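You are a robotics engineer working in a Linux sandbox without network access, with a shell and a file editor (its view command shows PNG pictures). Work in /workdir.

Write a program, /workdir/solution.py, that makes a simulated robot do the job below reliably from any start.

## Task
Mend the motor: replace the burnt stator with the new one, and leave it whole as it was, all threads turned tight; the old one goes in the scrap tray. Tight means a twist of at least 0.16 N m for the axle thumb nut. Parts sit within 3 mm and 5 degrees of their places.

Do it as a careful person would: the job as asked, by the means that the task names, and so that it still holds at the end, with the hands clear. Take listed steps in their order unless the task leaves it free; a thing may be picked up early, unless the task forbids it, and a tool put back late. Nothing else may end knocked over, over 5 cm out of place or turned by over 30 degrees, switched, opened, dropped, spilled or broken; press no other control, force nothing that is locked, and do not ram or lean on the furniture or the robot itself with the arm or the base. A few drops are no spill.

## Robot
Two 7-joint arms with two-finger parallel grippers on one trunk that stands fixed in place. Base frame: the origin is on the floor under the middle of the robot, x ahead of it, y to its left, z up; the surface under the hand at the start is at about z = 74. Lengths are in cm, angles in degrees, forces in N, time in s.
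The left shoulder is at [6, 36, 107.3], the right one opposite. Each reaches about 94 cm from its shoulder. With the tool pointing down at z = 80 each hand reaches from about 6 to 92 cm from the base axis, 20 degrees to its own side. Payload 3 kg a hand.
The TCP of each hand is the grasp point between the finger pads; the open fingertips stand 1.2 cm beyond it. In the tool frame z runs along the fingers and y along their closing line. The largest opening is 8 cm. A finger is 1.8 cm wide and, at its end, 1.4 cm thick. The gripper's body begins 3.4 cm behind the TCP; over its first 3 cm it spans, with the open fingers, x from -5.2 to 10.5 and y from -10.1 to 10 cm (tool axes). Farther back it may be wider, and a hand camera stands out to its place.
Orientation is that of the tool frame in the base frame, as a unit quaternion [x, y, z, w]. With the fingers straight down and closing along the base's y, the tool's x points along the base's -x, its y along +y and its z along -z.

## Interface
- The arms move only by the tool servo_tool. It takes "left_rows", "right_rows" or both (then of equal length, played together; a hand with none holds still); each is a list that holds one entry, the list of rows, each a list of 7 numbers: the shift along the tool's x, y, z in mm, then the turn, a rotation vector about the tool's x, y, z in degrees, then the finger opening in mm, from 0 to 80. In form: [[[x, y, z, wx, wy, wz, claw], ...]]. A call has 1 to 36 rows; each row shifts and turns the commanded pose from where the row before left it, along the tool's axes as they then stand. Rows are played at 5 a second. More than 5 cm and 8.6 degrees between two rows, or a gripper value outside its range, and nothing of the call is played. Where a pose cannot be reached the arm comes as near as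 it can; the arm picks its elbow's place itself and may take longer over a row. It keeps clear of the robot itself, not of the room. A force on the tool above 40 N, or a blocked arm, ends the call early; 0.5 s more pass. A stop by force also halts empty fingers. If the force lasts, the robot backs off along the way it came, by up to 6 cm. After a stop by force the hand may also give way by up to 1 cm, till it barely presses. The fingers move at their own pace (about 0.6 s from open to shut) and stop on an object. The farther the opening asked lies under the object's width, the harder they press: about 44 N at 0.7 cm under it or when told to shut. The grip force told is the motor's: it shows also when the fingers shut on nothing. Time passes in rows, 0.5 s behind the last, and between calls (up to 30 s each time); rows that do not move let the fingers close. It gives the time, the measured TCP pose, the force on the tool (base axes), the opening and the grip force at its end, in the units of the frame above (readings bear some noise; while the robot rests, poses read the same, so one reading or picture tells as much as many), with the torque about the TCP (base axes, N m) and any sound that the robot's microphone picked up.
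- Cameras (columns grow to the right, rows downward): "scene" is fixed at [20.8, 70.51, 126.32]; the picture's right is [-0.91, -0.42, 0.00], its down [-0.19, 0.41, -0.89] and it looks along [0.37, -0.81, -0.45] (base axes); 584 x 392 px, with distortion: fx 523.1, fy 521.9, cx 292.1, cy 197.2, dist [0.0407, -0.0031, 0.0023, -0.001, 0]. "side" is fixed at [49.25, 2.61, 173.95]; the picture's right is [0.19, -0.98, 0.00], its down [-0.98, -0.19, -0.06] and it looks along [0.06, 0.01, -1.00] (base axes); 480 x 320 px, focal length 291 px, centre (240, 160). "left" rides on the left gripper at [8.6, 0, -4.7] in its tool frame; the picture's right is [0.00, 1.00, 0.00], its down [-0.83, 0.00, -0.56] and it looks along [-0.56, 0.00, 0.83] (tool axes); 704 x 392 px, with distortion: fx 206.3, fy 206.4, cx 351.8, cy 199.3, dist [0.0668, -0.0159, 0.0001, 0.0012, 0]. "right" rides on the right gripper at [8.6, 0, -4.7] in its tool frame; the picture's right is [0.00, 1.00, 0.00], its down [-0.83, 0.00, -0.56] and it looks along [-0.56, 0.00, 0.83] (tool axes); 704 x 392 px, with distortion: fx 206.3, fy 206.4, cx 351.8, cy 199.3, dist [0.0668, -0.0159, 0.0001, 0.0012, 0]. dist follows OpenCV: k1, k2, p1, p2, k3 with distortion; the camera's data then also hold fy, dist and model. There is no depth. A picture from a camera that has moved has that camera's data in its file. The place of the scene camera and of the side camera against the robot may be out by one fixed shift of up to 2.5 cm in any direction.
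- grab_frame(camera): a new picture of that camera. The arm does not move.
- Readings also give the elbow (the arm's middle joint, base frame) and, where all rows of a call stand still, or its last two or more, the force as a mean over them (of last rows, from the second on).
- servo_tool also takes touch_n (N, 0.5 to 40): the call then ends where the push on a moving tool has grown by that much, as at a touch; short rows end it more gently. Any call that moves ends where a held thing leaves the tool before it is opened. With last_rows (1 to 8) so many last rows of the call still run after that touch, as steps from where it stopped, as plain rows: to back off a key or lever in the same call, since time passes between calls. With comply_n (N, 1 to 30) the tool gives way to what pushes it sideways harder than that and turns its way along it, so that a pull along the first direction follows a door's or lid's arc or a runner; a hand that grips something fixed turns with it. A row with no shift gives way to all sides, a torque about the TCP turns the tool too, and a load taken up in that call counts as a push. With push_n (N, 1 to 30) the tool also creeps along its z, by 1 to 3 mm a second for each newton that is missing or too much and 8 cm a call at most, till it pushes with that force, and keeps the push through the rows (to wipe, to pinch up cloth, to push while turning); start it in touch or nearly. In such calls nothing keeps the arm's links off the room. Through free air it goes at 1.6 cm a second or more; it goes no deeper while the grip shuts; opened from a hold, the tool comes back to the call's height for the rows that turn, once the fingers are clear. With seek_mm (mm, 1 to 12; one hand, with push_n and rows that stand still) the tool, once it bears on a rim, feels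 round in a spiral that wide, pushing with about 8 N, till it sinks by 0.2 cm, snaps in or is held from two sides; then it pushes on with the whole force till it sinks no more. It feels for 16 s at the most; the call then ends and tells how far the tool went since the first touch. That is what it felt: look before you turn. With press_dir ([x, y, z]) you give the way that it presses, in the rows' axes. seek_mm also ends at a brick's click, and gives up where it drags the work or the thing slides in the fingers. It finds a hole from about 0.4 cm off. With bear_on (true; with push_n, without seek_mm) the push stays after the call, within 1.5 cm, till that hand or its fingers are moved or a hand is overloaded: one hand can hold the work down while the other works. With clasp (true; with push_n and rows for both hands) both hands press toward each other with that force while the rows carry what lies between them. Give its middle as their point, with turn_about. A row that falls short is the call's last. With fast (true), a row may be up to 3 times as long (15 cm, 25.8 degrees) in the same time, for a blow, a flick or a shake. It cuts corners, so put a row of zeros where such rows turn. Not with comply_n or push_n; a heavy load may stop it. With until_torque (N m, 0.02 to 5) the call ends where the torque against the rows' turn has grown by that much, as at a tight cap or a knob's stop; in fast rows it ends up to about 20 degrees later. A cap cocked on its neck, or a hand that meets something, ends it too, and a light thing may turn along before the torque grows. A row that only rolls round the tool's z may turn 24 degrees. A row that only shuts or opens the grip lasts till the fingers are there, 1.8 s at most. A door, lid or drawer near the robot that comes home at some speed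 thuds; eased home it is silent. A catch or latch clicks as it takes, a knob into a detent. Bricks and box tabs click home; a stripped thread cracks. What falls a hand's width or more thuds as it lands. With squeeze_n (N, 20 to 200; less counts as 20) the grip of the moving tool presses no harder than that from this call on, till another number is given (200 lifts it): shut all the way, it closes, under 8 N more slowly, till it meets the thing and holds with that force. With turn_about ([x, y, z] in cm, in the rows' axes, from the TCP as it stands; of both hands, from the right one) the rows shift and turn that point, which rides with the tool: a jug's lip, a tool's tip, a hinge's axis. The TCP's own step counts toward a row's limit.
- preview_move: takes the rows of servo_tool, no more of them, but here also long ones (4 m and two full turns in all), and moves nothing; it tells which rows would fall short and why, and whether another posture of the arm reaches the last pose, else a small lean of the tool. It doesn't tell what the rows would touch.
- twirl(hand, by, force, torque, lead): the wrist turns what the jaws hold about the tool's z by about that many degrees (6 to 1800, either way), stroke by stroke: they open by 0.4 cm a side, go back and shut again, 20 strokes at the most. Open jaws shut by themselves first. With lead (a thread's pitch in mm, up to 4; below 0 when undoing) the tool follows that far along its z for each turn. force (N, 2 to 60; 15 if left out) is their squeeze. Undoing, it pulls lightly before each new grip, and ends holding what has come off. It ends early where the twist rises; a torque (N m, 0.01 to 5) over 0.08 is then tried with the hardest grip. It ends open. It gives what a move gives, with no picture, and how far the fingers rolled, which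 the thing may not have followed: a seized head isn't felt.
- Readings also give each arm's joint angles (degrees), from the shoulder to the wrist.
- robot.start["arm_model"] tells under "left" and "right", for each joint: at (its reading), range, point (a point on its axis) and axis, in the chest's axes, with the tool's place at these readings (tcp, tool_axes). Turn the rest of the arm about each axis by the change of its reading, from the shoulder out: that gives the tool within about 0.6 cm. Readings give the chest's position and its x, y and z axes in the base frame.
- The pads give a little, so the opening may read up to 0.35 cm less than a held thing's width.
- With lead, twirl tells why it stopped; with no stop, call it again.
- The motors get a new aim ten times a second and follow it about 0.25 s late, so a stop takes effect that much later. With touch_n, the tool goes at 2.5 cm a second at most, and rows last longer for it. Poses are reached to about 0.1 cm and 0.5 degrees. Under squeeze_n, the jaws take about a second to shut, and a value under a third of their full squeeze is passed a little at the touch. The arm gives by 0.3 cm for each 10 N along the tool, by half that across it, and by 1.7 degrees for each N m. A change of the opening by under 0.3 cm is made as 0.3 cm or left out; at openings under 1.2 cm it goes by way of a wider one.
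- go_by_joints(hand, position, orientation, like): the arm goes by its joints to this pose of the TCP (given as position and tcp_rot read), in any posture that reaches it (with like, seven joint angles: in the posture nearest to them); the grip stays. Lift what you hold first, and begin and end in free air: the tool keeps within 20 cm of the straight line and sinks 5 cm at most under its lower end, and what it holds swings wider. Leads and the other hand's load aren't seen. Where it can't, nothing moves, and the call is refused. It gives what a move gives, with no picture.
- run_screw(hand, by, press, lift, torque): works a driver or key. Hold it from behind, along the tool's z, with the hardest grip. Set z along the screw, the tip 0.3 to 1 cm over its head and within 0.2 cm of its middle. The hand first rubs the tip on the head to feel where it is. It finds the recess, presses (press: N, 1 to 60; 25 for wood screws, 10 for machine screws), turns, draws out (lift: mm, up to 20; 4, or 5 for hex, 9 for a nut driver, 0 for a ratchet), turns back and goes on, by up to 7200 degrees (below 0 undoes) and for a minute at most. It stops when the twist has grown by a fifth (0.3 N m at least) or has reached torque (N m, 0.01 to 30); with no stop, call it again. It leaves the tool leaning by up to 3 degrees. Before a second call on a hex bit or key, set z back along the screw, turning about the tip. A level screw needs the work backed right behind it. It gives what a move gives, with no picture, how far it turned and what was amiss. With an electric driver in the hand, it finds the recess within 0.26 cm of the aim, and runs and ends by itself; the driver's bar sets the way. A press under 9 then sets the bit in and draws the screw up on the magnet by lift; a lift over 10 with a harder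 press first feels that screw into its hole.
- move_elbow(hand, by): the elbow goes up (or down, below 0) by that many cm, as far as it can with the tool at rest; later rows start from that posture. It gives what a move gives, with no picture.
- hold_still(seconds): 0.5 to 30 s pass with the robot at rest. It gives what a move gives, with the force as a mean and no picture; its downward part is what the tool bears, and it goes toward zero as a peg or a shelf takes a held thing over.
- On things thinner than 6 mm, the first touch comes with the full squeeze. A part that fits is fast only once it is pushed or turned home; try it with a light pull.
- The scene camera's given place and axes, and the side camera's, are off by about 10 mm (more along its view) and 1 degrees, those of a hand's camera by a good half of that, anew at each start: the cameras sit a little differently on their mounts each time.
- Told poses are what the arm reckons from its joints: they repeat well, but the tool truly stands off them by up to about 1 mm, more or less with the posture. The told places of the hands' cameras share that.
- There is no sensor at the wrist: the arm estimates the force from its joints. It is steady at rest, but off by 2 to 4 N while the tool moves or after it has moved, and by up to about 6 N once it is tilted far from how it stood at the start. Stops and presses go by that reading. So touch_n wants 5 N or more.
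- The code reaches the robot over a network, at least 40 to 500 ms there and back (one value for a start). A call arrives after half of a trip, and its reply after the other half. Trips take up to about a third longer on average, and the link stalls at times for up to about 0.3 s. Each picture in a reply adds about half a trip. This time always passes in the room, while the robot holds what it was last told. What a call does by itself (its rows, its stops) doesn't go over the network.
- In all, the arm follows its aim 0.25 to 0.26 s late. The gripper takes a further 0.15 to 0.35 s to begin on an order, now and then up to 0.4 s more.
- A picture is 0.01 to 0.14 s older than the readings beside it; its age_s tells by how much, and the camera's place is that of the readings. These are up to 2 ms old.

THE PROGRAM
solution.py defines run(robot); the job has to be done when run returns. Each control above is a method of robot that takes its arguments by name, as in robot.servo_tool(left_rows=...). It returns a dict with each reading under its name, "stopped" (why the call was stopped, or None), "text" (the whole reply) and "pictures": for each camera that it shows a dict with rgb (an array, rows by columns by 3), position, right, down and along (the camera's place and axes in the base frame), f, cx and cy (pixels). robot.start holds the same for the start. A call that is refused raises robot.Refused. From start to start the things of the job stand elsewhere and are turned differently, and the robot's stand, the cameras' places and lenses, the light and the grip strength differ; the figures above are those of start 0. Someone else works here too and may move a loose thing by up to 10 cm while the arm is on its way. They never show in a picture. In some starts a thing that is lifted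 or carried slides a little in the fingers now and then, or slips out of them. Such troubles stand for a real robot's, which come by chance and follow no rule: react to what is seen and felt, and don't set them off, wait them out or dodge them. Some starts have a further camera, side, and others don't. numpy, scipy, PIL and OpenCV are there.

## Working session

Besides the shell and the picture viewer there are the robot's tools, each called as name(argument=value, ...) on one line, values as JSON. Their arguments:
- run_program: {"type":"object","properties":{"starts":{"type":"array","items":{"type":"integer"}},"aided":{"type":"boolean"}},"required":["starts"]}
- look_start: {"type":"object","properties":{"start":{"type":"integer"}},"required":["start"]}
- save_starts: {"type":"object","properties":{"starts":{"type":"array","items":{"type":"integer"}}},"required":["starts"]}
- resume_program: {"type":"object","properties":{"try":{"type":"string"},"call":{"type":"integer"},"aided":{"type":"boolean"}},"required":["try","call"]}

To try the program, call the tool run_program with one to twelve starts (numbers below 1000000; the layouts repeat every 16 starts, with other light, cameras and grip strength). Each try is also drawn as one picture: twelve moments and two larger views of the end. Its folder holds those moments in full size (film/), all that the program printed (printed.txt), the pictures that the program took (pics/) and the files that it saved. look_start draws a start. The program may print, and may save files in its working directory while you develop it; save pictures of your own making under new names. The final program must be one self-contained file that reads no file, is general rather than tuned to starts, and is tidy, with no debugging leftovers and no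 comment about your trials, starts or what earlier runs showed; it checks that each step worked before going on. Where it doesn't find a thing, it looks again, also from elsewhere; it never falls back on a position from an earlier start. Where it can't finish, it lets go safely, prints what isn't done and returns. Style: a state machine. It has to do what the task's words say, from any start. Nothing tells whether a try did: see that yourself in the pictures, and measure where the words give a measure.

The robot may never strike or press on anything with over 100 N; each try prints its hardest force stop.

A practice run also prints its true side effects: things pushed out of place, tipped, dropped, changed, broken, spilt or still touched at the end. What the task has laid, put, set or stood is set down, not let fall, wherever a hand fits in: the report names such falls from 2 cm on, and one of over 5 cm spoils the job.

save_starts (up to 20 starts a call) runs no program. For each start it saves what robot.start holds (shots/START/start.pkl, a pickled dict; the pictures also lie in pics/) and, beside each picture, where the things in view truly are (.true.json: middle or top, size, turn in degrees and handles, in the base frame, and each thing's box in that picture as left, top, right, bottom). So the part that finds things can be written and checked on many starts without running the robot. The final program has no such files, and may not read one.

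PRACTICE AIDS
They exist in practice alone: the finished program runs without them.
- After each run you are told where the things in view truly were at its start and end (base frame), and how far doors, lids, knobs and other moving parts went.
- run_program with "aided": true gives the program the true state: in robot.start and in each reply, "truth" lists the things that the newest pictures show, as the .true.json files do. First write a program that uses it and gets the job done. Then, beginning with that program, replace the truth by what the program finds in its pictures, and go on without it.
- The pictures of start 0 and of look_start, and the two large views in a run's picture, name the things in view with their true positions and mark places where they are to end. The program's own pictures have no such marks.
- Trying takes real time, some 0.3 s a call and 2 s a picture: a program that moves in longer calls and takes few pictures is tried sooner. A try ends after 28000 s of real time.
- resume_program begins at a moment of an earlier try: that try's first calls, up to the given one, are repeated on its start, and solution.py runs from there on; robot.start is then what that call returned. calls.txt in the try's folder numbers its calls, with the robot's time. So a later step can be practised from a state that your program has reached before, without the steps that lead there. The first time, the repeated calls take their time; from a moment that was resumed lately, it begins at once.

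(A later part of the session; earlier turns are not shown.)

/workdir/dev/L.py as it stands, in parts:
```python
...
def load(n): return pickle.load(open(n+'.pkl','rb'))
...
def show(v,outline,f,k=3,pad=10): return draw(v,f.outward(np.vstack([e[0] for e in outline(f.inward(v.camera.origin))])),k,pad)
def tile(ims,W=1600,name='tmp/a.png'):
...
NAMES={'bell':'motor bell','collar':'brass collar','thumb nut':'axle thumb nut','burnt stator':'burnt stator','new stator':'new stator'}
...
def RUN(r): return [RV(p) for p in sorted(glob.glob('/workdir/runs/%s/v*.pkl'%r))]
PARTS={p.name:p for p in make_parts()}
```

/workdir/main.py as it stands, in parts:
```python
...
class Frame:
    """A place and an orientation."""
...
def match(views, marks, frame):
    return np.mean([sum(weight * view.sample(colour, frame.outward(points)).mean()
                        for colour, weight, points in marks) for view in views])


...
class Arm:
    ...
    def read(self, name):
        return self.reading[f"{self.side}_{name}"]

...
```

resume_program(try="011_start2", call=197)

```text
start 2: the program ran to its end; ended at 417 s after 22 calls; force stops 0; side effects: lm collar is still touched; picture: runs/014_start2/film.png
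truly, at the start (base frame, cm): new stator middle [61.5, -16.5, 74.7], turned 129.0 degrees; brass collar middle [70.5, -16.0, 81.5], turned -90.0 degrees; motor bell middle [70.5, -16.0, 79.9], turned -90.0 degrees; axle thumb nut middle [70.5, -16.0, 82.6], turned -90.0 degrees; burnt stator middle [70.5, -16.0, 79.5], turned -90.0 degrees; scrap tray top [72.0, 8.0, 74.4], turned -90.0 degrees; scrap tray middle [72.0, 8.0, 75.5], turned -90.0 degrees
truly, at the end (base frame, cm): new stator middle [70.5, -16.0, 79.5], turned -91.0 degrees; brass collar middle [70.5, -16.0, 83.8], turned -104.0 degrees; motor bell middle [70.5, -16.0, 79.9], turned -119.0 degrees; axle thumb nut middle [56.5, -6.0, 74.6], turned 157.0 degrees; burnt stator middle [70.6, 7.7, 75.1], turned -89.0 degrees; scrap tray top [72.0, 8.0, 74.4], turned -90.0 degrees; scrap tray middle [72.0, 8.0, 75.5], turned -90.0 degrees; leaflet middle [100.6, -14.8, 87.3], turned -90.0 degrees
140.0, -250.0]", 'the right tool went since the first touch: [-0.17, 0.0, -1.94]', 'stopped in row 3 (right hand): it sank and bears again, or is held from two sides; the commanded pose is now the measured one']
seek (-0.25, 0.1) [ 70.34 -15.88  84.59] [ 70.48 -15.98  82.29] 8.0 stopped in row 3 (right hand): it sank and bears again, or is held from two sides; the commanded pose is now the measured one ["right joints allow a turn about the tool's z of: [140.0, -250.0]", 'the right tool went since the first touch: [0.04, 0.0, -0.01]', 'stopped in row 3 (right hand): it sank and bears again, or is held from two sides; the commanded pose is now the measured one']
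seek (0, 0.3) [ 70.59 -15.62  84.52] [ 70.47 -15.98  82.26] 6.1 stopped in row 3 (right hand): it sank and bears again, or is held from two sides; the commanded pose is now the measured one ["right joints allow a turn about the tool's z of: [140.0, -250.0]", 'the right tool went since the first touch: [-0.15, -0.34, -2.0]', 'stopped in row 3 (right hand): it sank and bears again, or is held from two sides; the commanded pose is now the measured one']
seek (0.15, -0.15) [ 70.68 -16.11  84.58] [ 70.52 -16.04  82.27] 4.7 stopped in row 3 (right hand): it sank and bears again, or is held from two sides; the commanded pose is now the measured one ["right joints allow a turn about the tool's z of: [140.0, -250.0]", 'the right tool went since the first touch: [-0.16, 0.02, -1.95]', 'stopped in row 3 (right hand): it sank and bears again, or is held from two sides; the commanded pose is now the measured one']
seek (-0.1, -0.3) [ 70.4  -16.26  84.63] [ 70.5  -16.04  82.25] 3.8 stopped in row 3 (right hand): it sank and bears again, or is held from two sides; the commanded pose is now the measured one ["right joints allow a turn about the tool's z of: [140.0, -250.0]", 'the right tool went since the first touch: [0.03, 0.06, -1.86]', 'stopped in row 3 (right hand): it sank and bears again, or is held from two sides; the commanded pose is now the measured one']
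seek (0.35, 0.1) [ 70.83 -15.89  84.63] [ 70.5  -15.98  82.26] 6.5 stopped in row 3 (right hand): it sank and bears again, or is held from two sides; the commanded pose is now the measured one ["right joints allow a turn about the tool's z of: [140.0, -250.0]", 'the right tool went since the first touch: [-0.39, -0.1, -1.98]', 'stopped in row 3 (right hand): it sank and bears again, or is held from two sides; the commanded pose is now the measured one']
```

resume_program(try="011_start2", call=141)

```text
start 2: the program ran to its end; ended at 323 s after 22 calls; force stops 0; side effects: lm stator is still touched; picture: runs/015_start2/film.png
truly, at the start (base frame, cm): new stator middle [61.5, -16.5, 74.7], turned 129.0 degrees; brass collar middle [70.5, -16.0, 81.5], turned -90.0 degrees; motor bell middle [70.5, -16.0, 79.9], turned -90.0 degrees; axle thumb nut middle [70.5, -16.0, 82.6], turned -90.0 degrees; burnt stator middle [70.5, -16.0, 79.5], turned -90.0 degrees; scrap tray top [72.0, 8.0, 74.4], turned -90.0 degrees; scrap tray middle [72.0, 8.0, 75.5], turned -90.0 degrees
truly, at the end (base frame, cm): new stator middle [70.5, -16.0, 81.0], turned -90.0 degrees; brass collar middle [58.5, -28.0, 74.4], turned -112.0 degrees; motor bell middle [70.5, -36.0, 75.1], turned -105.0 degrees; axle thumb nut middle [56.5, -6.0, 74.6], turned 157.0 degrees; burnt stator middle [70.6, 7.7, 75.1], turned -89.0 degrees; scrap tray top [72.0, 8.0, 74.4], turned -90.0 degrees; scrap tray middle [72.0, 8.0, 75.5], turned -90.0 degrees; leaflet middle [100.6, -14.8, 87.3], turned -90.0 degrees
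[250.0, -140.0]", 'the right tool went since the first touch: [-0.12, 0.0, -1.12]', 'stopped in row 3 (right hand): it sank and bears again, or is held from two sides; the commanded pose is now the measured one']
seek (-0.25, 0.1) [ 70.24 -15.87  81.72] [ 70.5  -16.09  80.13] 5.5 stopped in row 3 (right hand): it sank and bears again, or is held from two sides; the commanded pose is now the measured one ["right joints allow a turn about the tool's z of: [250.0, -140.0]", 'the right tool went since the first touch: [0.19, -0.23, -1.2]', 'stopped in row 3 (right hand): it sank and bears again, or is held from two sides; the commanded pose is now the measured one']
seek (0, 0.3) [ 70.5  -15.67  81.69] [ 70.53 -16.05  80.1 ] 6.0 stopped in row 3 (right hand): it sank and bears again, or is held from two sides; the commanded pose is now the measured one ["right joints allow a turn about the tool's z of: [250.0, -140.0]", 'the right tool went since the first touch: [0.0, -0.36, -1.2]', 'stopped in row 3 (right hand): it sank and bears again, or is held from two sides; the commanded pose is now the measured one']
seek (0.15, -0.15) [ 70.64 -16.07  81.69] [ 70.53 -16.08  80.11] 3.4 stopped in row 3 (right hand): it sank and bears again, or is held from two sides; the commanded pose is now the measured one ["right joints allow a turn about the tool's z of: [250.0, -140.0]", 'the right tool went since the first touch: [-0.1, -0.04, -1.07]', 'stopped in row 3 (right hand): it sank and bears again, or is held from two sides; the commanded pose is now the measured one']
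seek (-0.1, -0.3) [ 70.41 -16.28  81.73] [ 70.52 -16.07  80.14] 3.7 stopped in row 3 (right hand): it sank and bears again, or is held from two sides; the commanded pose is now the measured one ["right joints allow a turn about the tool's z of: [250.0, -140.0]", 'the right tool went since the first touch: [0.03, 0.19, -1.19]', 'stopped in row 3 (right hand): it sank and bears again, or is held from two sides; the commanded pose is now the measured one']
seek (0.35, 0.1) [ 70.85 -15.89  81.69] [ 70.51 -16.01  80.14] 6.6 stopped in row 3 (right hand): it sank and bears again, or is held from two sides; the commanded pose is now the measured one ["right joints allow a turn about the tool's z of: [250.0, -140.0]", 'the right tool went since the first touch: [-0.41, -0.13, -1.2]', 'stopped in row 3 (right hand): it sank and bears again, or is held from two sides; the commanded pose is now the measured one']
```

```bash
cd /workdir; cat > dev/t8.py <<'P'
exec(open('dev/L.py').read())
ims=[]
for n in ['collar','bell','new stator','thumb nut']:
    p=PARTS[n]; print(n)
    for s in [1,2,3,4,5,6,7,9,10,12,14]:
        vs=RUN('011_start%d'%s)
        for i,v in enumerate(vs):
            if v.state in('fit_on','screw_down') and v.held is None and v.part==n:
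                g=Frame.at(*v.stand.origin[:2],v.stand.origin[2]+p.seat); T=v.T.get(NAMES[n])
                f,q=fit([v],p.outline,g,ON_AXLE,(7,4,2.5,1.5)); f2,q2=fit([v],p.outline,g,(.03,.03,.05,0,0,0),(4,2.5,1.5))
                print(' ',s,'T',T and T['foot_top_z'][0],'match0 %.2f'%match([v],p.marks,g),'free dz %.2f q %.2f m %.2f'%(f.origin[2]-g.origin[2],q,match([v],p.marks,f)),'| held dz %.2f q %.2f m %.2f'%(f2.origin[2]-g.origin[2],q2,match([v],p.marks,f2)))
                if n=='collar': ims.append(show(v,p.outline,g,5,14))
tile(ims)
P
python3 dev/t8.py
```

```text
collar
  1 T 81.1 match0 0.78 free dz 0.29 q 0.33 m 0.72 | held dz 0.06 q 0.29 m 0.76
  2 T 81.0 match0 0.78 free dz 0.15 q 0.42 m 0.72 | held dz 0.05 q 0.40 m 0.76
  3 T 81.1 match0 0.79 free dz 0.26 q 0.31 m 0.79 | held dz 0.08 q 0.20 m 0.79
  4 T 81.0 match0 0.80 free dz 0.05 q 0.42 m 0.80 | held dz 0.03 q 0.44 m 0.80
  5 T 81.1 match0 0.80 free dz 0.21 q 0.35 m 0.77 | held dz 0.07 q 0.33 m 0.80
  6 T 81.1 match0 0.83 free dz 0.19 q 0.58 m 0.78 | held dz 0.10 q 0.56 m 0.81
  7 T 81.1 match0 0.81 free dz 0.28 q 0.40 m 0.78 | held dz 0.08 q 0.45 m 0.80
  7 T 81.1 match0 0.81 free dz 0.25 q 0.38 m 0.79 | held dz 0.06 q 0.47 m 0.81
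  9 T 81.1 match0 0.80 free dz 0.23 q 0.31 m 0.79 | held dz 0.13 q 0.38 m 0.79
  10 T 81.1 match0 0.76 free dz 0.07 q 0.24 m 0.75 | held dz 0.03 q 0.27 m 0.75
  10 T 81.1 match0 0.75 free dz 0.39 q 0.18 m 0.60 | held dz 0.03 q 0.15 m 0.75
  10 T 81.1 match0 0.77 free dz 0.21 q 0.22 m 0.72 | held dz 0.02 q 0.18 m 0.75
  12 T 81.1 match0 0.74 free dz 0.12 q 0.38 m 0.75 | held dz 0.06 q 0.33 m 0.75
  14 T 81.1 match0 0.81 free dz 0.18 q 0.42 m 0.77 | held dz 0.07 q 0.27 m 0.80
  14 T 81.1 match0 0.81 free dz 0.20 q 0.35 m 0.80 | held dz 0.07 q 0.36 m 0.81
bell
  1 T 78.8 match0 0.85 free dz 0.10 q 0.83 m 0.87 | held dz 0.09 q 0.85 m 0.87
  2 T 78.7 match0 0.87 free dz -0.07 q 0.87 m 0.87 | held dz -0.07 q 0.87 m 0.87
  3 T 78.8 match0 0.88 free dz 0.10 q 0.86 m 0.86 | held dz 0.10 q 0.87 m 0.86
  4 T 78.7 match0 0.88 free dz -0.06 q 0.82 m 0.90 | held dz -0.06 q 0.81 m 0.90
  5 T 78.8 match0 0.86 free dz 0.09 q 0.90 m 0.89 | held dz 0.09 q 0.90 m 0.89
  6 T 78.8 match0 0.86 free dz 0.07 q 0.88 m 0.86 | held dz 0.07 q 0.88 m 0.86
  7 T 78.8 match0 0.72 free dz 0.09 q 0.86 m 0.74 | held dz 0.09 q 0.84 m 0.74
  9 T 78.8 match0 0.90 free dz 0.07 q 0.85 m 0.91 | held dz 0.07 q 0.86 m 0.91
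  10 T 78.8 match0 0.80 free dz 0.06 q 0.75 m 0.80 | held dz 0.06 q 0.75 m 0.80
  12 T 78.8 match0 0.86 free dz 0.06 q 0.83 m 0.86 | held dz 0.06 q 0.83 m 0.86
  14 T 78.8 match0 0.84 free dz 0.12 q 0.88 m 0.89 | held dz 0.11 q 0.90 m 0.89
new stator
  1 T 78.8 match0 0.86 free dz 0.05 q 0.87 m 0.87 | held dz 0.04 q 0.88 m 0.87
  2 T 78.8 match0 0.86 free dz 0.03 q 0.86 m 0.87 | held dz 0.03 q 0.86 m 0.87
  3 T 78.8 match0 0.86 free dz 0.06 q 0.86 m 0.87 | held dz 0.05 q 0.86 m 0.87
  4 T 78.8 match0 0.87 free dz 0.04 q 0.85 m 0.87 | held dz 0.04 q 0.85 m 0.87
  5 T 78.8 match0 0.89 free dz 0.13 q 0.88 m 0.88 | held dz 0.11 q 0.89 m 0.88
  6 T 78.8 match0 0.88 free dz 0.01 q 0.84 m 0.89 | held dz 0.01 q 0.84 m 0.89
  7 T 78.8 match0 0.85 free dz -0.01 q 0.83 m 0.84 | held dz -0.01 q 0.83 m 0.84
  9 T 78.8 match0 0.87 free dz 0.02 q 0.80 m 0.87 | held dz 0.02 q 0.79 m 0.87
  10 T 78.8 match0 0.86 free dz 0.03 q 0.86 m 0.87 | held dz 0.02 q 0.88 m 0.87
  12 T 78.8 match0 0.87 free dz 0.02 q 0.85 m 0.86 | held dz 0.02 q 0.84 m 0.86
  14 T 78.8 match0 0.85 free dz 0.04 q 0.86 m 0.87 | held dz 0.03 q 0.86 m 0.87
thumb nut
  2 T 81.9 match0 0.71 free dz 0.05 q 0.92 m 0.73 | held dz 0.04 q 0.90 m 0.72
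  4 T 81.9 match0 0.70 free dz 0.07 q 0.99 m 0.74 | held dz 0.05 q 0.99 m 0.74
  5 T 81.9 match0 0.85 free dz 0.04 q 0.90 m 0.86 | held dz 0.03 q 0.90 m 0.86
  5 T 81.9 match0 0.74 free dz 0.05 q 0.93 m 0.77 | held dz 0.04 q 0.92 m 0.76
  6 T 81.9 match0 0.75 free dz 0.08 q 0.99 m 0.81 | held dz 0.06 q 0.99 m 0.81
  7 T 81.9 match0 0.68 free dz 0.09 q 0.90 m 0.75 | held dz 0.07 q 0.90 m 0.75
  9 T 81.9 match0 0.65 free dz 0.08 q 0.93 m 0.72 | held dz 0.06 q 0.93 m 0.72
  10 T 81.9 match0 0.79 free dz 0.07 q 0.98 m 0.79 | held dz 0.06 q 0.98 m 0.79
  12 T 81.9 match0 0.60 free dz 0.06 q 0.96 m 0.63 | held dz 0.04 q 0.95 m 0.63
  14 T 81.9 match0 0.73 free dz 0.07 q 0.86 m 0.79 | held dz 0.06 q 0.83 m 0.79
  14 T 81.9 match0 0.69 free dz 0.06 q 0.98 m 0.73 | held dz 0.05 q 0.98 m 0.73
```

View /workdir/tmp/a.png

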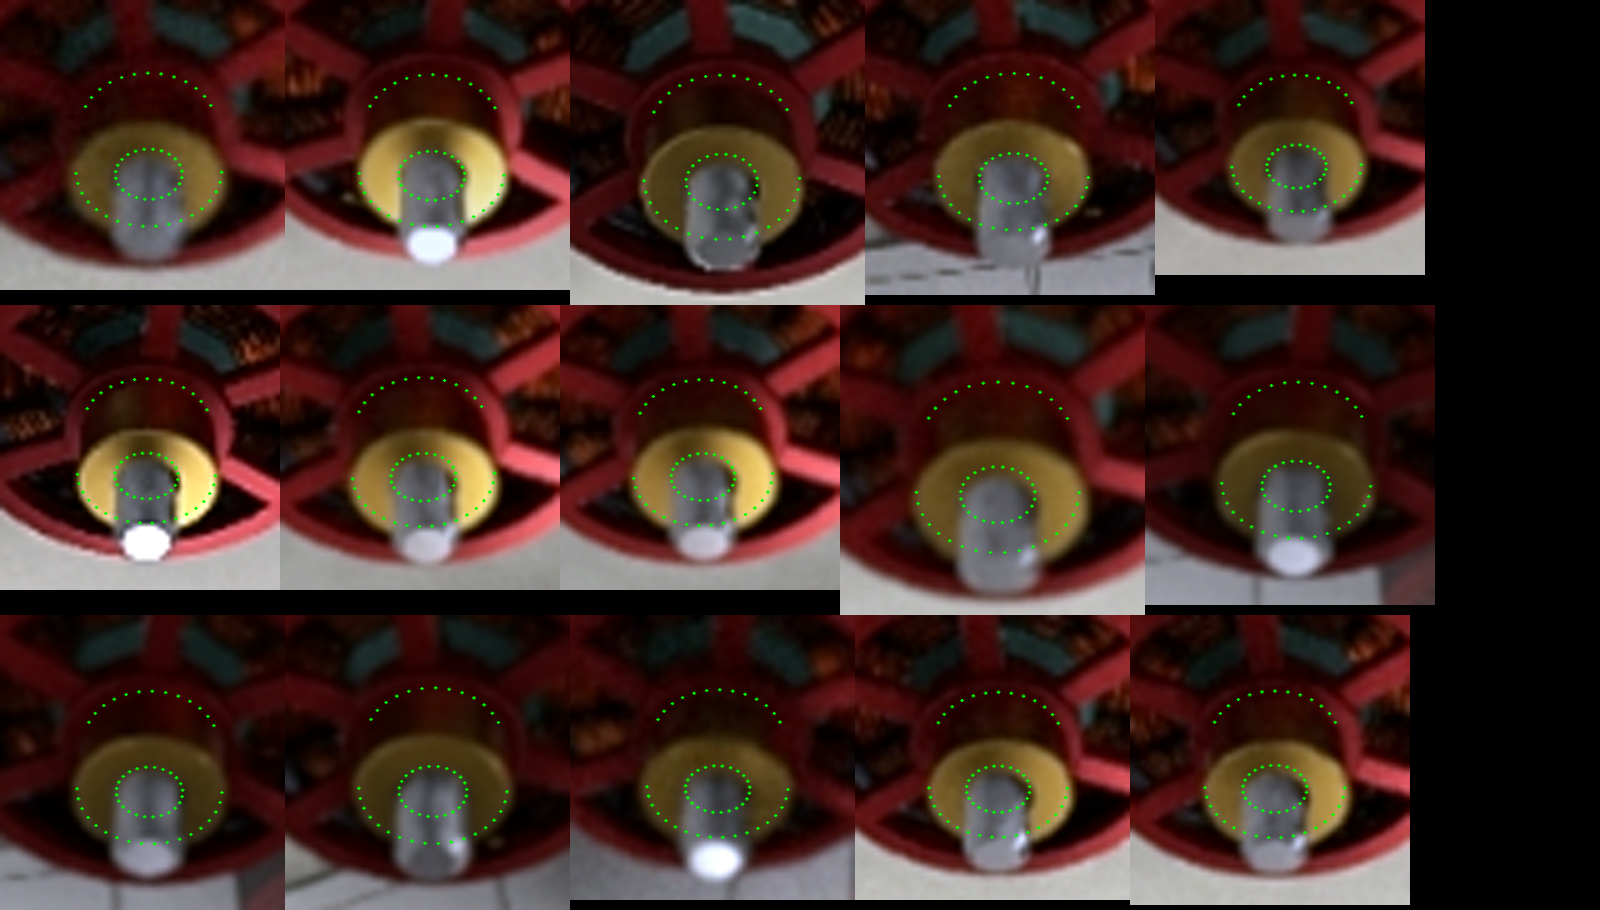

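```bash
cd /workdir; sed -n '1,36p;176,190p' runs/011_start8/printed.txt | cut -c1-250; tail -8 runs/011_start8/calls.txt; python3 - <<'P'
import pickle
d=pickle.load(open('shots/8/start.pkl','rb'))
for k,v in d['arm_model']['right'].items(): print(k,v)
print([k for k in d.keys()])
P
```

```text
[0 t0] survey 
[4 t4] measure 
   tray v020 True [77.   23.   73.93] y0.0 T [([77.0, 23.0], -90.0)]
   stand [75.53 -1.09 73.93] y0.1 tray [77.   23.   73.93] y0.0 leaflet [90.2   8.4  73.93] y6.0 right [ 0.29 -0.17  0.34 -0.   -0.19 -0.32] range [-77, 123]
[20 t45] find new stator
   spot v023 new stator None T ([83.8, -2.7], 74.0, -94.0, 0)
   spot v025 new stator [83.8  -2.81 73.93] y176.2 T ([83.8, -2.7], 74.0, -94.0, 0)
[25 t52] unscrew thumb nut
   threaded False h 8.65
[78 t174] park thumb nut
   parking [61.55 -1.09 75.57  0.   -0.06] 4.52
   spot v086 thumb nut [61.48 -1.15 73.93] y-112.6 T ([61.5, -1.1], 74.0, 158.0, 0)
[86 t192] pick collar
   grasp [ 75.53  -1.09  82.33 -22.43   0.  ] 3.62 right
[94 t207] park collar
   parking [ 63.49 -13.09  75.3    0.    -0.13] 3.62
   spot v101 collar [ 63.57 -13.15  73.93] y22.3 T ([63.5, -13.1], 74.0, -68.0, 0)
[101 t221] pick bell
   grasp [ 75.53  -1.09  80.38 -14.93   0.  ] 7.6 right
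      [111]  ['heard: pop']
[111 t241] park bell
   parking [61.55 10.91 75.63  0.   -0.11] 7.6
      [112] stopped in row 7 (right hand): the held thing left the tool; the commanded pose is now the measured one 
Setback in 'park' (bell): it slipped from the fingers
[112 t243] recover bell
[113 t245] find bell
   spot v116 bell None T ([60.6, -2.8], 75.3, 24.0, 180)
   spot v118 bell None T ([60.6, -2.8], 75.3, 24.0, 180)
   spot v120 bell None T ([60.6, -2.8], 75.3, 24.0, 180)
   spot v122 bell None T ([60.6, -2.8], 75.3, 24.0, 180)
   spot v124 bell None T ([60.6, -2.8], 75.3, 24.0, 180)
   spot v126 bell None T ([60.6, -2.8], 75.3, 24.0, 180)
   spot v128 bell None T ([60.6, -2.8], 75.3, 24.0, 180)
   spot v130 bell None T ([60.6, -2.8], 75.3, 24.0, 180)
Setback in 'find' (bell): the arm fell short of its pose
[131 t286] recover bell
   spot v368 bell None T ([60.6, -2.8], 75.3, 24.0, 180)
   spot v370 bell None T ([60.6, -2.8], 75.3, 24.0, 180)
Setback in 'find' (bell): the arm fell short of its pose
[371 t840] recover bell
      [374] stopped in row 17 (right hand): the arm was blocked (forearm on something outside); the commanded pose is now  
Could not tidy up: the hand met something on its way
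NOT DONE: new stator not fitted, bell not fitted, collar not fitted, thumb nut not fitted, burnt stator not in the tray, nut not tight
END calls 374 t 849 cpu 34
367 828.7 s servo_tool
368 829.1 s grab_frame
369 833.3 s servo_tool
370 833.7 s grab_frame
371 839.9 s servo_tool
372 841.2 s servo_tool
373 844.3 s servo_tool
374 849.4 s servo_tool
at [14.42, -9.39, 5.55, 127.01, 1.02, 62.36, 19.44]
range [[-164.0, 164.0], [-99.0, 99.0], [-164.0, 164.0], [6.0, 174.0], [-164.0, 164.0], [-33.0, 179.0], [-209.0, 119.0]]
point [[6.0, -36.0, 0.0], [6.0, -36.0, 0.0], [1.01, -37.28, 31.18], [8.66, -34.49, 32.52], [44.29, -21.78, 21.99], [44.29, -21.78, 21.99], [52.59, -18.85, 11.29]]
axis [[0.0, 0.0, 1.0], [-0.2489, 0.9685, 0.0], [-0.158, -0.0406, 0.9866], [-0.3402, 0.9402, -0.0158], [0.8353, 0.2944, -0.4643], [-0.3325, 0.9431, -0.0001], [-0.0003, -0.0002, -1.0]]
slides [False, False, False, False, False, False, False]
tcp [52.59, -18.85, 1.29]
tool_axes [[-1.0, 0.0004, 0.0003], [0.0003, 1.0, -0.0002], [-0.0003, -0.0002, -1.0]]
['stopped', 'text', 'time', 'left_position', 'left_tcp_rot', 'left_wrist_force', 'left_moment', 'left_finger_gap', 'left_grasp_force', 'left_joint angles', 'left_elbow', 'right_position', 'right_tcp_rot', 'right_wrist_force', 'right_moment', 'right_finger_gap', 'right_grasp_force', 'right_joint angles', 'right_elbow', 'chest position', 'chest axes', 'pictures', 'arm_model']
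```

View /workdir/runs/011_start8/film.png

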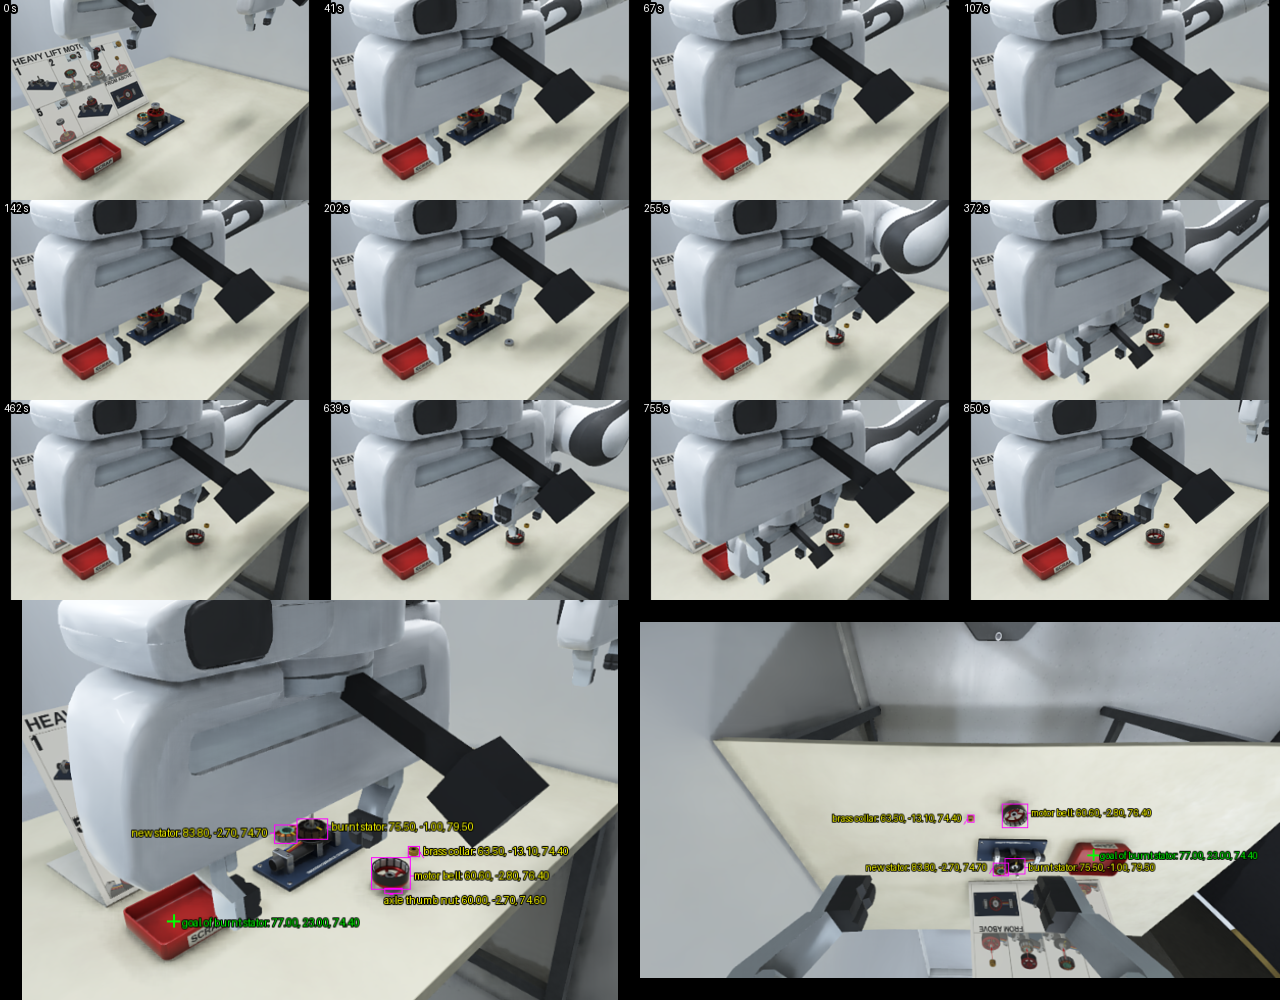

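```bash
cd /workdir; cat > dev/x_tight.py <<'P'
import numpy as np
np.set_printoptions(precision=2,suppress=True)
def run(robot):
    def S(rows,**k): return robot.servo_tool(right_rows=[rows],**k)
    def M(g,n=6):
        rs=[S([[0]*6+[g]]) for _ in range(n)]; m=np.array([r['right_moment'][2] for r in rs]); return m,rs[-1]
    def T():
        r=robot.grab_frame(camera='right'); return [(o['yaw'],o['foot_top_z']) for o in r['truth'] if o['name']=='axle thumb nut']
    m,r=M(37); print('open',m,'%.2f'%m.mean(),T())
    S([[0]*6+[20]]); m,r=M(20); print('shut',m,'%.2f'%m.mean(),r['right_finger_gap'],r['right_grasp_force'])
    tot=0
    for i in range(3):
        r=S([[0,0,0.05,0,0,15,20]]*2); tot+=30; m,r=M(20); print(tot,m,'%.2f'%m.mean(),r['right_finger_gap'],T())
    for i in range(14):
        r=S([[0,0,0.02,0,0,6,20]]); tot+=6; m,r=M(20,5); print(tot,m,'%.2f'%m.mean(),r['right_finger_gap'],r['right_joint angles'][6],T())
    S([[0]*6+[37]]); m,r=M(37); print('open',m,'%.2f'%m.mean(),T())
    r=robot.hold_still(seconds=3); print(r['text'])
P
cp dev/x_tight.py solution.py
```

```text
(no output)
```

resume_program(try="011_start2", call=258, aided=true)

```text
start 2: the program ran to its end; ended at 609 s after 145 calls; force stops 0; side effects: none; picture: runs/016_start2/film.png
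truly, at the start (base frame, cm): new stator middle [61.5, -16.5, 74.7], turned 129.0 degrees; brass collar middle [70.5, -16.0, 81.5], turned -90.0 degrees; motor bell middle [70.5, -16.0, 79.9], turned -90.0 degrees; axle thumb nut middle [70.5, -16.0, 82.6], turned -90.0 degrees; burnt stator middle [70.5, -16.0, 79.5], turned -90.0 degrees; scrap tray top [72.0, 8.0, 74.4], turned -90.0 degrees; scrap tray middle [72.0, 8.0, 75.5], turned -90.0 degrees
truly, at the end (base frame, cm): new stator middle [70.5, -16.0, 79.5], turned -91.0 degrees; brass collar middle [70.5, -16.0, 81.5], turned -105.0 degrees; motor bell middle [70.5, -16.0, 79.9], turned -119.0 degrees; axle thumb nut middle [70.5, -16.0, 82.6], turned -109.0 degrees; burnt stator middle [70.6, 7.7, 75.1], turned -89.0 degrees; scrap tray top [72.0, 8.0, 74.4], turned -90.0 degrees; scrap tray middle [72.0, 8.0, 75.5], turned -90.0 degrees; leaflet middle [100.6, -14.8, 87.3], turned -90.0 degrees
open [0.13 0.13 0.13 0.12 0.13 0.13] 0.13 [(-108.0, [81.9, 83.2])]
shut [0.15 0.14 0.15 0.14 0.15 0.15] 0.15 2.54 35.4
30 [0.09 0.09 0.09 0.08 0.08 0.08] 0.09 2.7 [(-109.0, [81.9, 83.2])]
60 [0.28 0.4  0.29 0.33 0.36 0.34] 0.33 2.69 [(-109.0, [81.9, 83.2])]
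90 [0.05 0.04 0.03 0.04 0.03 0.04] 0.04 2.54 [(-109.0, [81.9, 83.2])]
96 [0.62 0.62 0.67 0.63 0.58] 0.62 2.59 22.6 [(-109.0, [81.9, 83.2])]
102 [0.43 0.43 0.41 0.34 0.32] 0.39 2.66 28.1 [(-109.0, [81.9, 83.2])]
108 [0.42 0.37 0.4  0.34 0.28] 0.36 2.71 33.5 [(-109.0, [81.9, 83.2])]
114 [0.35 0.4  0.32 0.32 0.39] 0.36 2.72 39.0 [(-109.0, [81.9, 83.2])]
120 [0.16 0.15 0.16 0.15 0.14] 0.15 2.7 44.4 [(-109.0, [81.9, 83.2])]
126 [0.08 0.08 0.08 0.08 0.08] 0.08 2.65 49.8 [(-109.0, [81.9, 83.2])]
132 [-0.05 -0.06 -0.06 -0.04 -0.04] -0.05 2.57 55.5 [(-109.0, [81.9, 83.2])]
138 [0.72 0.55 0.62 0.61 0.62] 0.62 2.54 60.1 [(-109.0, [81.9, 83.2])]
144 [0.49 0.5  0.6  0.6  0.58] 0.55 2.63 65.5 [(-109.0, [81.9, 83.2])]
150 [0.33 0.32 0.34 0.39 0.39] 0.35 2.69 71.0 [(-109.0, [81.9, 83.2])]
156 [0.26 0.3  0.35 0.35 0.35] 0.32 2.72 76.3 [(-109.0, [81.9, 83.2])]
162 [0.18 0.13 0.14 0.12 0.15] 0.14 2.71 81.7 [(-109.0, [81.9, 83.2])]
168 [0.15 0.15 0.14 0.14 0.14] 0.14 2.68 87.2 [(-109.0, [81.9, 83.2])]
174 [ 0.02 -0.03 -0.04 -0.04 -0.04] -0.03 2.62 93.0 [(-109.0, [81.9, 83.2])]
open [0.1  0.1  0.1  0.1  0.1  0.11] 0.10 [(-109.0, [81.9, 83.2])]
time: 609.2
left_position: [36.95, 36.02, 107.97]
left_tcp_rot: [0.0, 1.0, 0.0, 0.0]
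left_wrist_force: [-0.1, 1.4, 0.7]
left_mean force: [-0.04, 1.42, 0.68]
left_moment: [-0.12, 0.04, -0.15]
left_finger_gap: 8.0
left_grasp_force: 0.1
left_joint angles: [5.3, -45.2, -4.8, 157.2, -3.6, 68.0, 3.2]
left_elbow: [-10.49, 38.19, 135.41]
right_position: [70.45, -15.97, 83.16]
right_tcp_rot: [0.643, 0.765, 0.001, -0.001]
right_wrist_force: [-1.6, -0.6, -5.3]
right_mean force: [-1.55, -0.55, -5.26]
right_moment: [0.08, -0.22, 0.11]
right_finger_gap: 3.71
right_grasp_force: 0.1
right_joint angles: [24.1, 40.0, -7.7, 97.3, 7.4, 43.2, 92.9]
right_elbow: [30.71, -26.22, 126.3]
chest position: [0.01, 0.02, 107.31]
chest axes: [[1.0, 0.0, 0.0], [0.0, 1.0, 0.0], [0.0, 0.0, 1.0]]
```

```bash
cd /workdir; cat > dev/x_snap.py <<'P'
import numpy as np
from scipy.spatial.transform import Rotation as R
np.set_printoptions(precision=2,suppress=True)
def run(robot):
    st={'r':robot.start}; G=48.0
    P=lambda:np.array(st['r']['right_position']); 
    def go(p,step=1.0,rest=1,**k):
        d=R.from_quat(st['r']['right_tcp_rot']).inv().apply(np.array(p)-st['aim']); n=max(1,int(np.ceil(np.linalg.norm(d)/step)))
        st['r']=robot.servo_tool(right_rows=[[[*(np.round(d*10/n,2)).tolist(),0,0,0,G]]*n+[[0,0,0,0,0,0,G]]*rest],**k)
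        st['aim']=P() if st['r']['stopped'] else np.array(p,float)
    def rep(n): print(n,P(),st['r']['time'],st['r']['right_wrist_force'],[l[:90] for l in st['r']['text'].split('\n') if not l.startswith(('left_','right','time','chest'))])
    def still(n,**k): st['r']=robot.servo_tool(right_rows=[[[0,0,0,0,0,0,G]]*n],**k); st['aim']=P()
    still(1); c=np.array([70.48,-15.98,83.6])
    for F in (20,25,30):
        go(c); still(3,push_n=8,seek_mm=4); rep('seek8'); still(8,push_n=F); rep('push%d'%F); still(3); rep('rest'); go(c,0.5); rep('up')
    go(c+(.2,0,0)); still(3,push_n=30,seek_mm=4); rep('seek30'); still(3); rep('rest'); go(c,0.5); rep('up')
P
cp dev/x_snap.py solution.py
```

```text
(no output)
```

resume_program(try="011_start2", call=164)

```text
start 2: the program ran to its end; ended at 370 s after 20 calls; force stops 0; side effects: lm bell is still touched; picture: runs/017_start2/film.png
truly, at the start (base frame, cm): new stator middle [61.5, -16.5, 74.7], turned 129.0 degrees; brass collar middle [70.5, -16.0, 81.5], turned -90.0 degrees; motor bell middle [70.5, -16.0, 79.9], turned -90.0 degrees; axle thumb nut middle [70.5, -16.0, 82.6], turned -90.0 degrees; burnt stator middle [70.5, -16.0, 79.5], turned -90.0 degrees; scrap tray top [72.0, 8.0, 74.4], turned -90.0 degrees; scrap tray middle [72.0, 8.0, 75.5], turned -90.0 degrees
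truly, at the end (base frame, cm): new stator middle [70.5, -16.0, 79.5], turned -91.0 degrees; brass collar middle [58.5, -28.0, 74.4], turned -112.0 degrees; motor bell middle [70.6, -16.1, 83.2], turned -120.0 degrees; axle thumb nut middle [56.5, -6.0, 74.6], turned 157.0 degrees; burnt stator middle [70.6, 7.7, 75.1], turned -89.0 degrees; scrap tray top [72.0, 8.0, 74.4], turned -90.0 degrees; scrap tray middle [72.0, 8.0, 75.5], turned -90.0 degrees; leaflet middle [100.6, -14.8, 87.3], turned -90.0 degrees
seek8 [ 70.39 -16.    80.45] 311.6 [0.0, -1.5, -1.3] ['the right tool went since the first touch: [-0.07, -0.01, -2.73]', 'stopped in row 3 (right hand): it sank and bears again, or is held from two sides; the com']
push20 [ 70.4  -15.96  80.32] 313.9 [-8.2, -4.5, 17.9] ['heard: snap']
rest [ 70.4  -15.96  80.32] 315.2 [-10.8, -5.5, 20.0] []
up [ 70.43 -15.98  82.5 ] 317.5 [-2.9, -0.1, -5.2] ['heard: pop']
seek8 [ 70.43 -16.    80.44] 325.9 [-0.9, 2.3, -2.3] ['the right tool went since the first touch: [-0.02, -0.02, 0.0]', 'stopped in row 3 (right hand): it sank and bears again, or is held from two sides; the com']
push25 [ 70.42 -15.96  80.29] 328.2 [-13.6, -3.2, 22.7] ['heard: snap']
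rest [ 70.42 -15.96  80.29] 329.5 [-14.1, -3.7, 23.5] []
up [ 70.45 -16.    82.19] 331.8 [-2.5, 3.0, -5.1] ['heard: pop']
seek8 [ 70.42 -16.    80.41] 346.0 [0.7, 0.5, -3.0] ['the right tool went since the first touch: [-0.04, -0.01, 0.01]', 'stopped in row 3 (right hand): it sank and bears again, or is held from two sides; the com']
push30 [ 70.42 -15.97  80.28] 348.3 [-14.7, -5.4, 29.1] ['heard: snap']
rest [ 70.42 -15.98  80.28] 349.6 [-14.6, -5.4, 29.2] []
up [ 70.42 -16.01  81.92] 351.9 [-4.4, 2.9, -3.9] ['heard: pop']
seek30 [ 70.42 -15.97  80.27] 366.3 [0.5, 1.3, -4.7] ['the right tool went since the first touch: [-0.04, -0.01, -0.12]', 'heard: snap', 'stopped in row 3 (right hand): it sank and bears again, or is held from two sides; the com']
rest [ 70.42 -15.97  80.27] 367.6 [1.1, 0.6, -4.8] []
up [ 70.52 -16.04  83.59] 369.9 [1.5, 0.1, -2.5] ['heard: pop']
```

```bash
cd /workdir; cat runs/017_start2/printed.txt | cut -c1-250
```

```text
seek8 [ 70.39 -16.    80.45] 311.6 [0.0, -1.5, -1.3] ['the right tool went since the first touch: [-0.07, -0.01, -2.73]', 'stopped in row 3 (right hand): it sank and bears again, or is held from two sides; the com']
push20 [ 70.4  -15.96  80.32] 313.9 [-8.2, -4.5, 17.9] ['heard: snap']
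rest [ 70.4  -15.96  80.32] 315.2 [-10.8, -5.5, 20.0] []
up [ 70.43 -15.98  82.5 ] 317.5 [-2.9, -0.1, -5.2] ['heard: pop']
seek8 [ 70.43 -16.    80.44] 325.9 [-0.9, 2.3, -2.3] ['the right tool went since the first touch: [-0.02, -0.02, 0.0]', 'stopped in row 3 (right hand): it sank and bears again, or is held from two sides; the com']
push25 [ 70.42 -15.96  80.29] 328.2 [-13.6, -3.2, 22.7] ['heard: snap']
rest [ 70.42 -15.96  80.29] 329.5 [-14.1, -3.7, 23.5] []
up [ 70.45 -16.    82.19] 331.8 [-2.5, 3.0, -5.1] ['heard: pop']
seek8 [ 70.42 -16.    80.41] 346.0 [0.7, 0.5, -3.0] ['the right tool went since the first touch: [-0.04, -0.01, 0.01]', 'stopped in row 3 (right hand): it sank and bears again, or is held from two sides; the com']
push30 [ 70.42 -15.97  80.28] 348.3 [-14.7, -5.4, 29.1] ['heard: snap']
rest [ 70.42 -15.98  80.28] 349.6 [-14.6, -5.4, 29.2] []
up [ 70.42 -16.01  81.92] 351.9 [-4.4, 2.9, -3.9] ['heard: pop']
seek30 [ 70.42 -15.97  80.27] 366.3 [0.5, 1.3, -4.7] ['the right tool went since the first touch: [-0.04, -0.01, -0.12]', 'heard: snap', 'stopped in row 3 (right hand): it sank and bears again, or is held from two sides; the com']
rest [ 70.42 -15.97  80.27] 367.6 [1.1, 0.6, -4.8] []
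up [ 70.52 -16.04  83.59] 369.9 [1.5, 0.1, -2.5] ['heard: pop']
```

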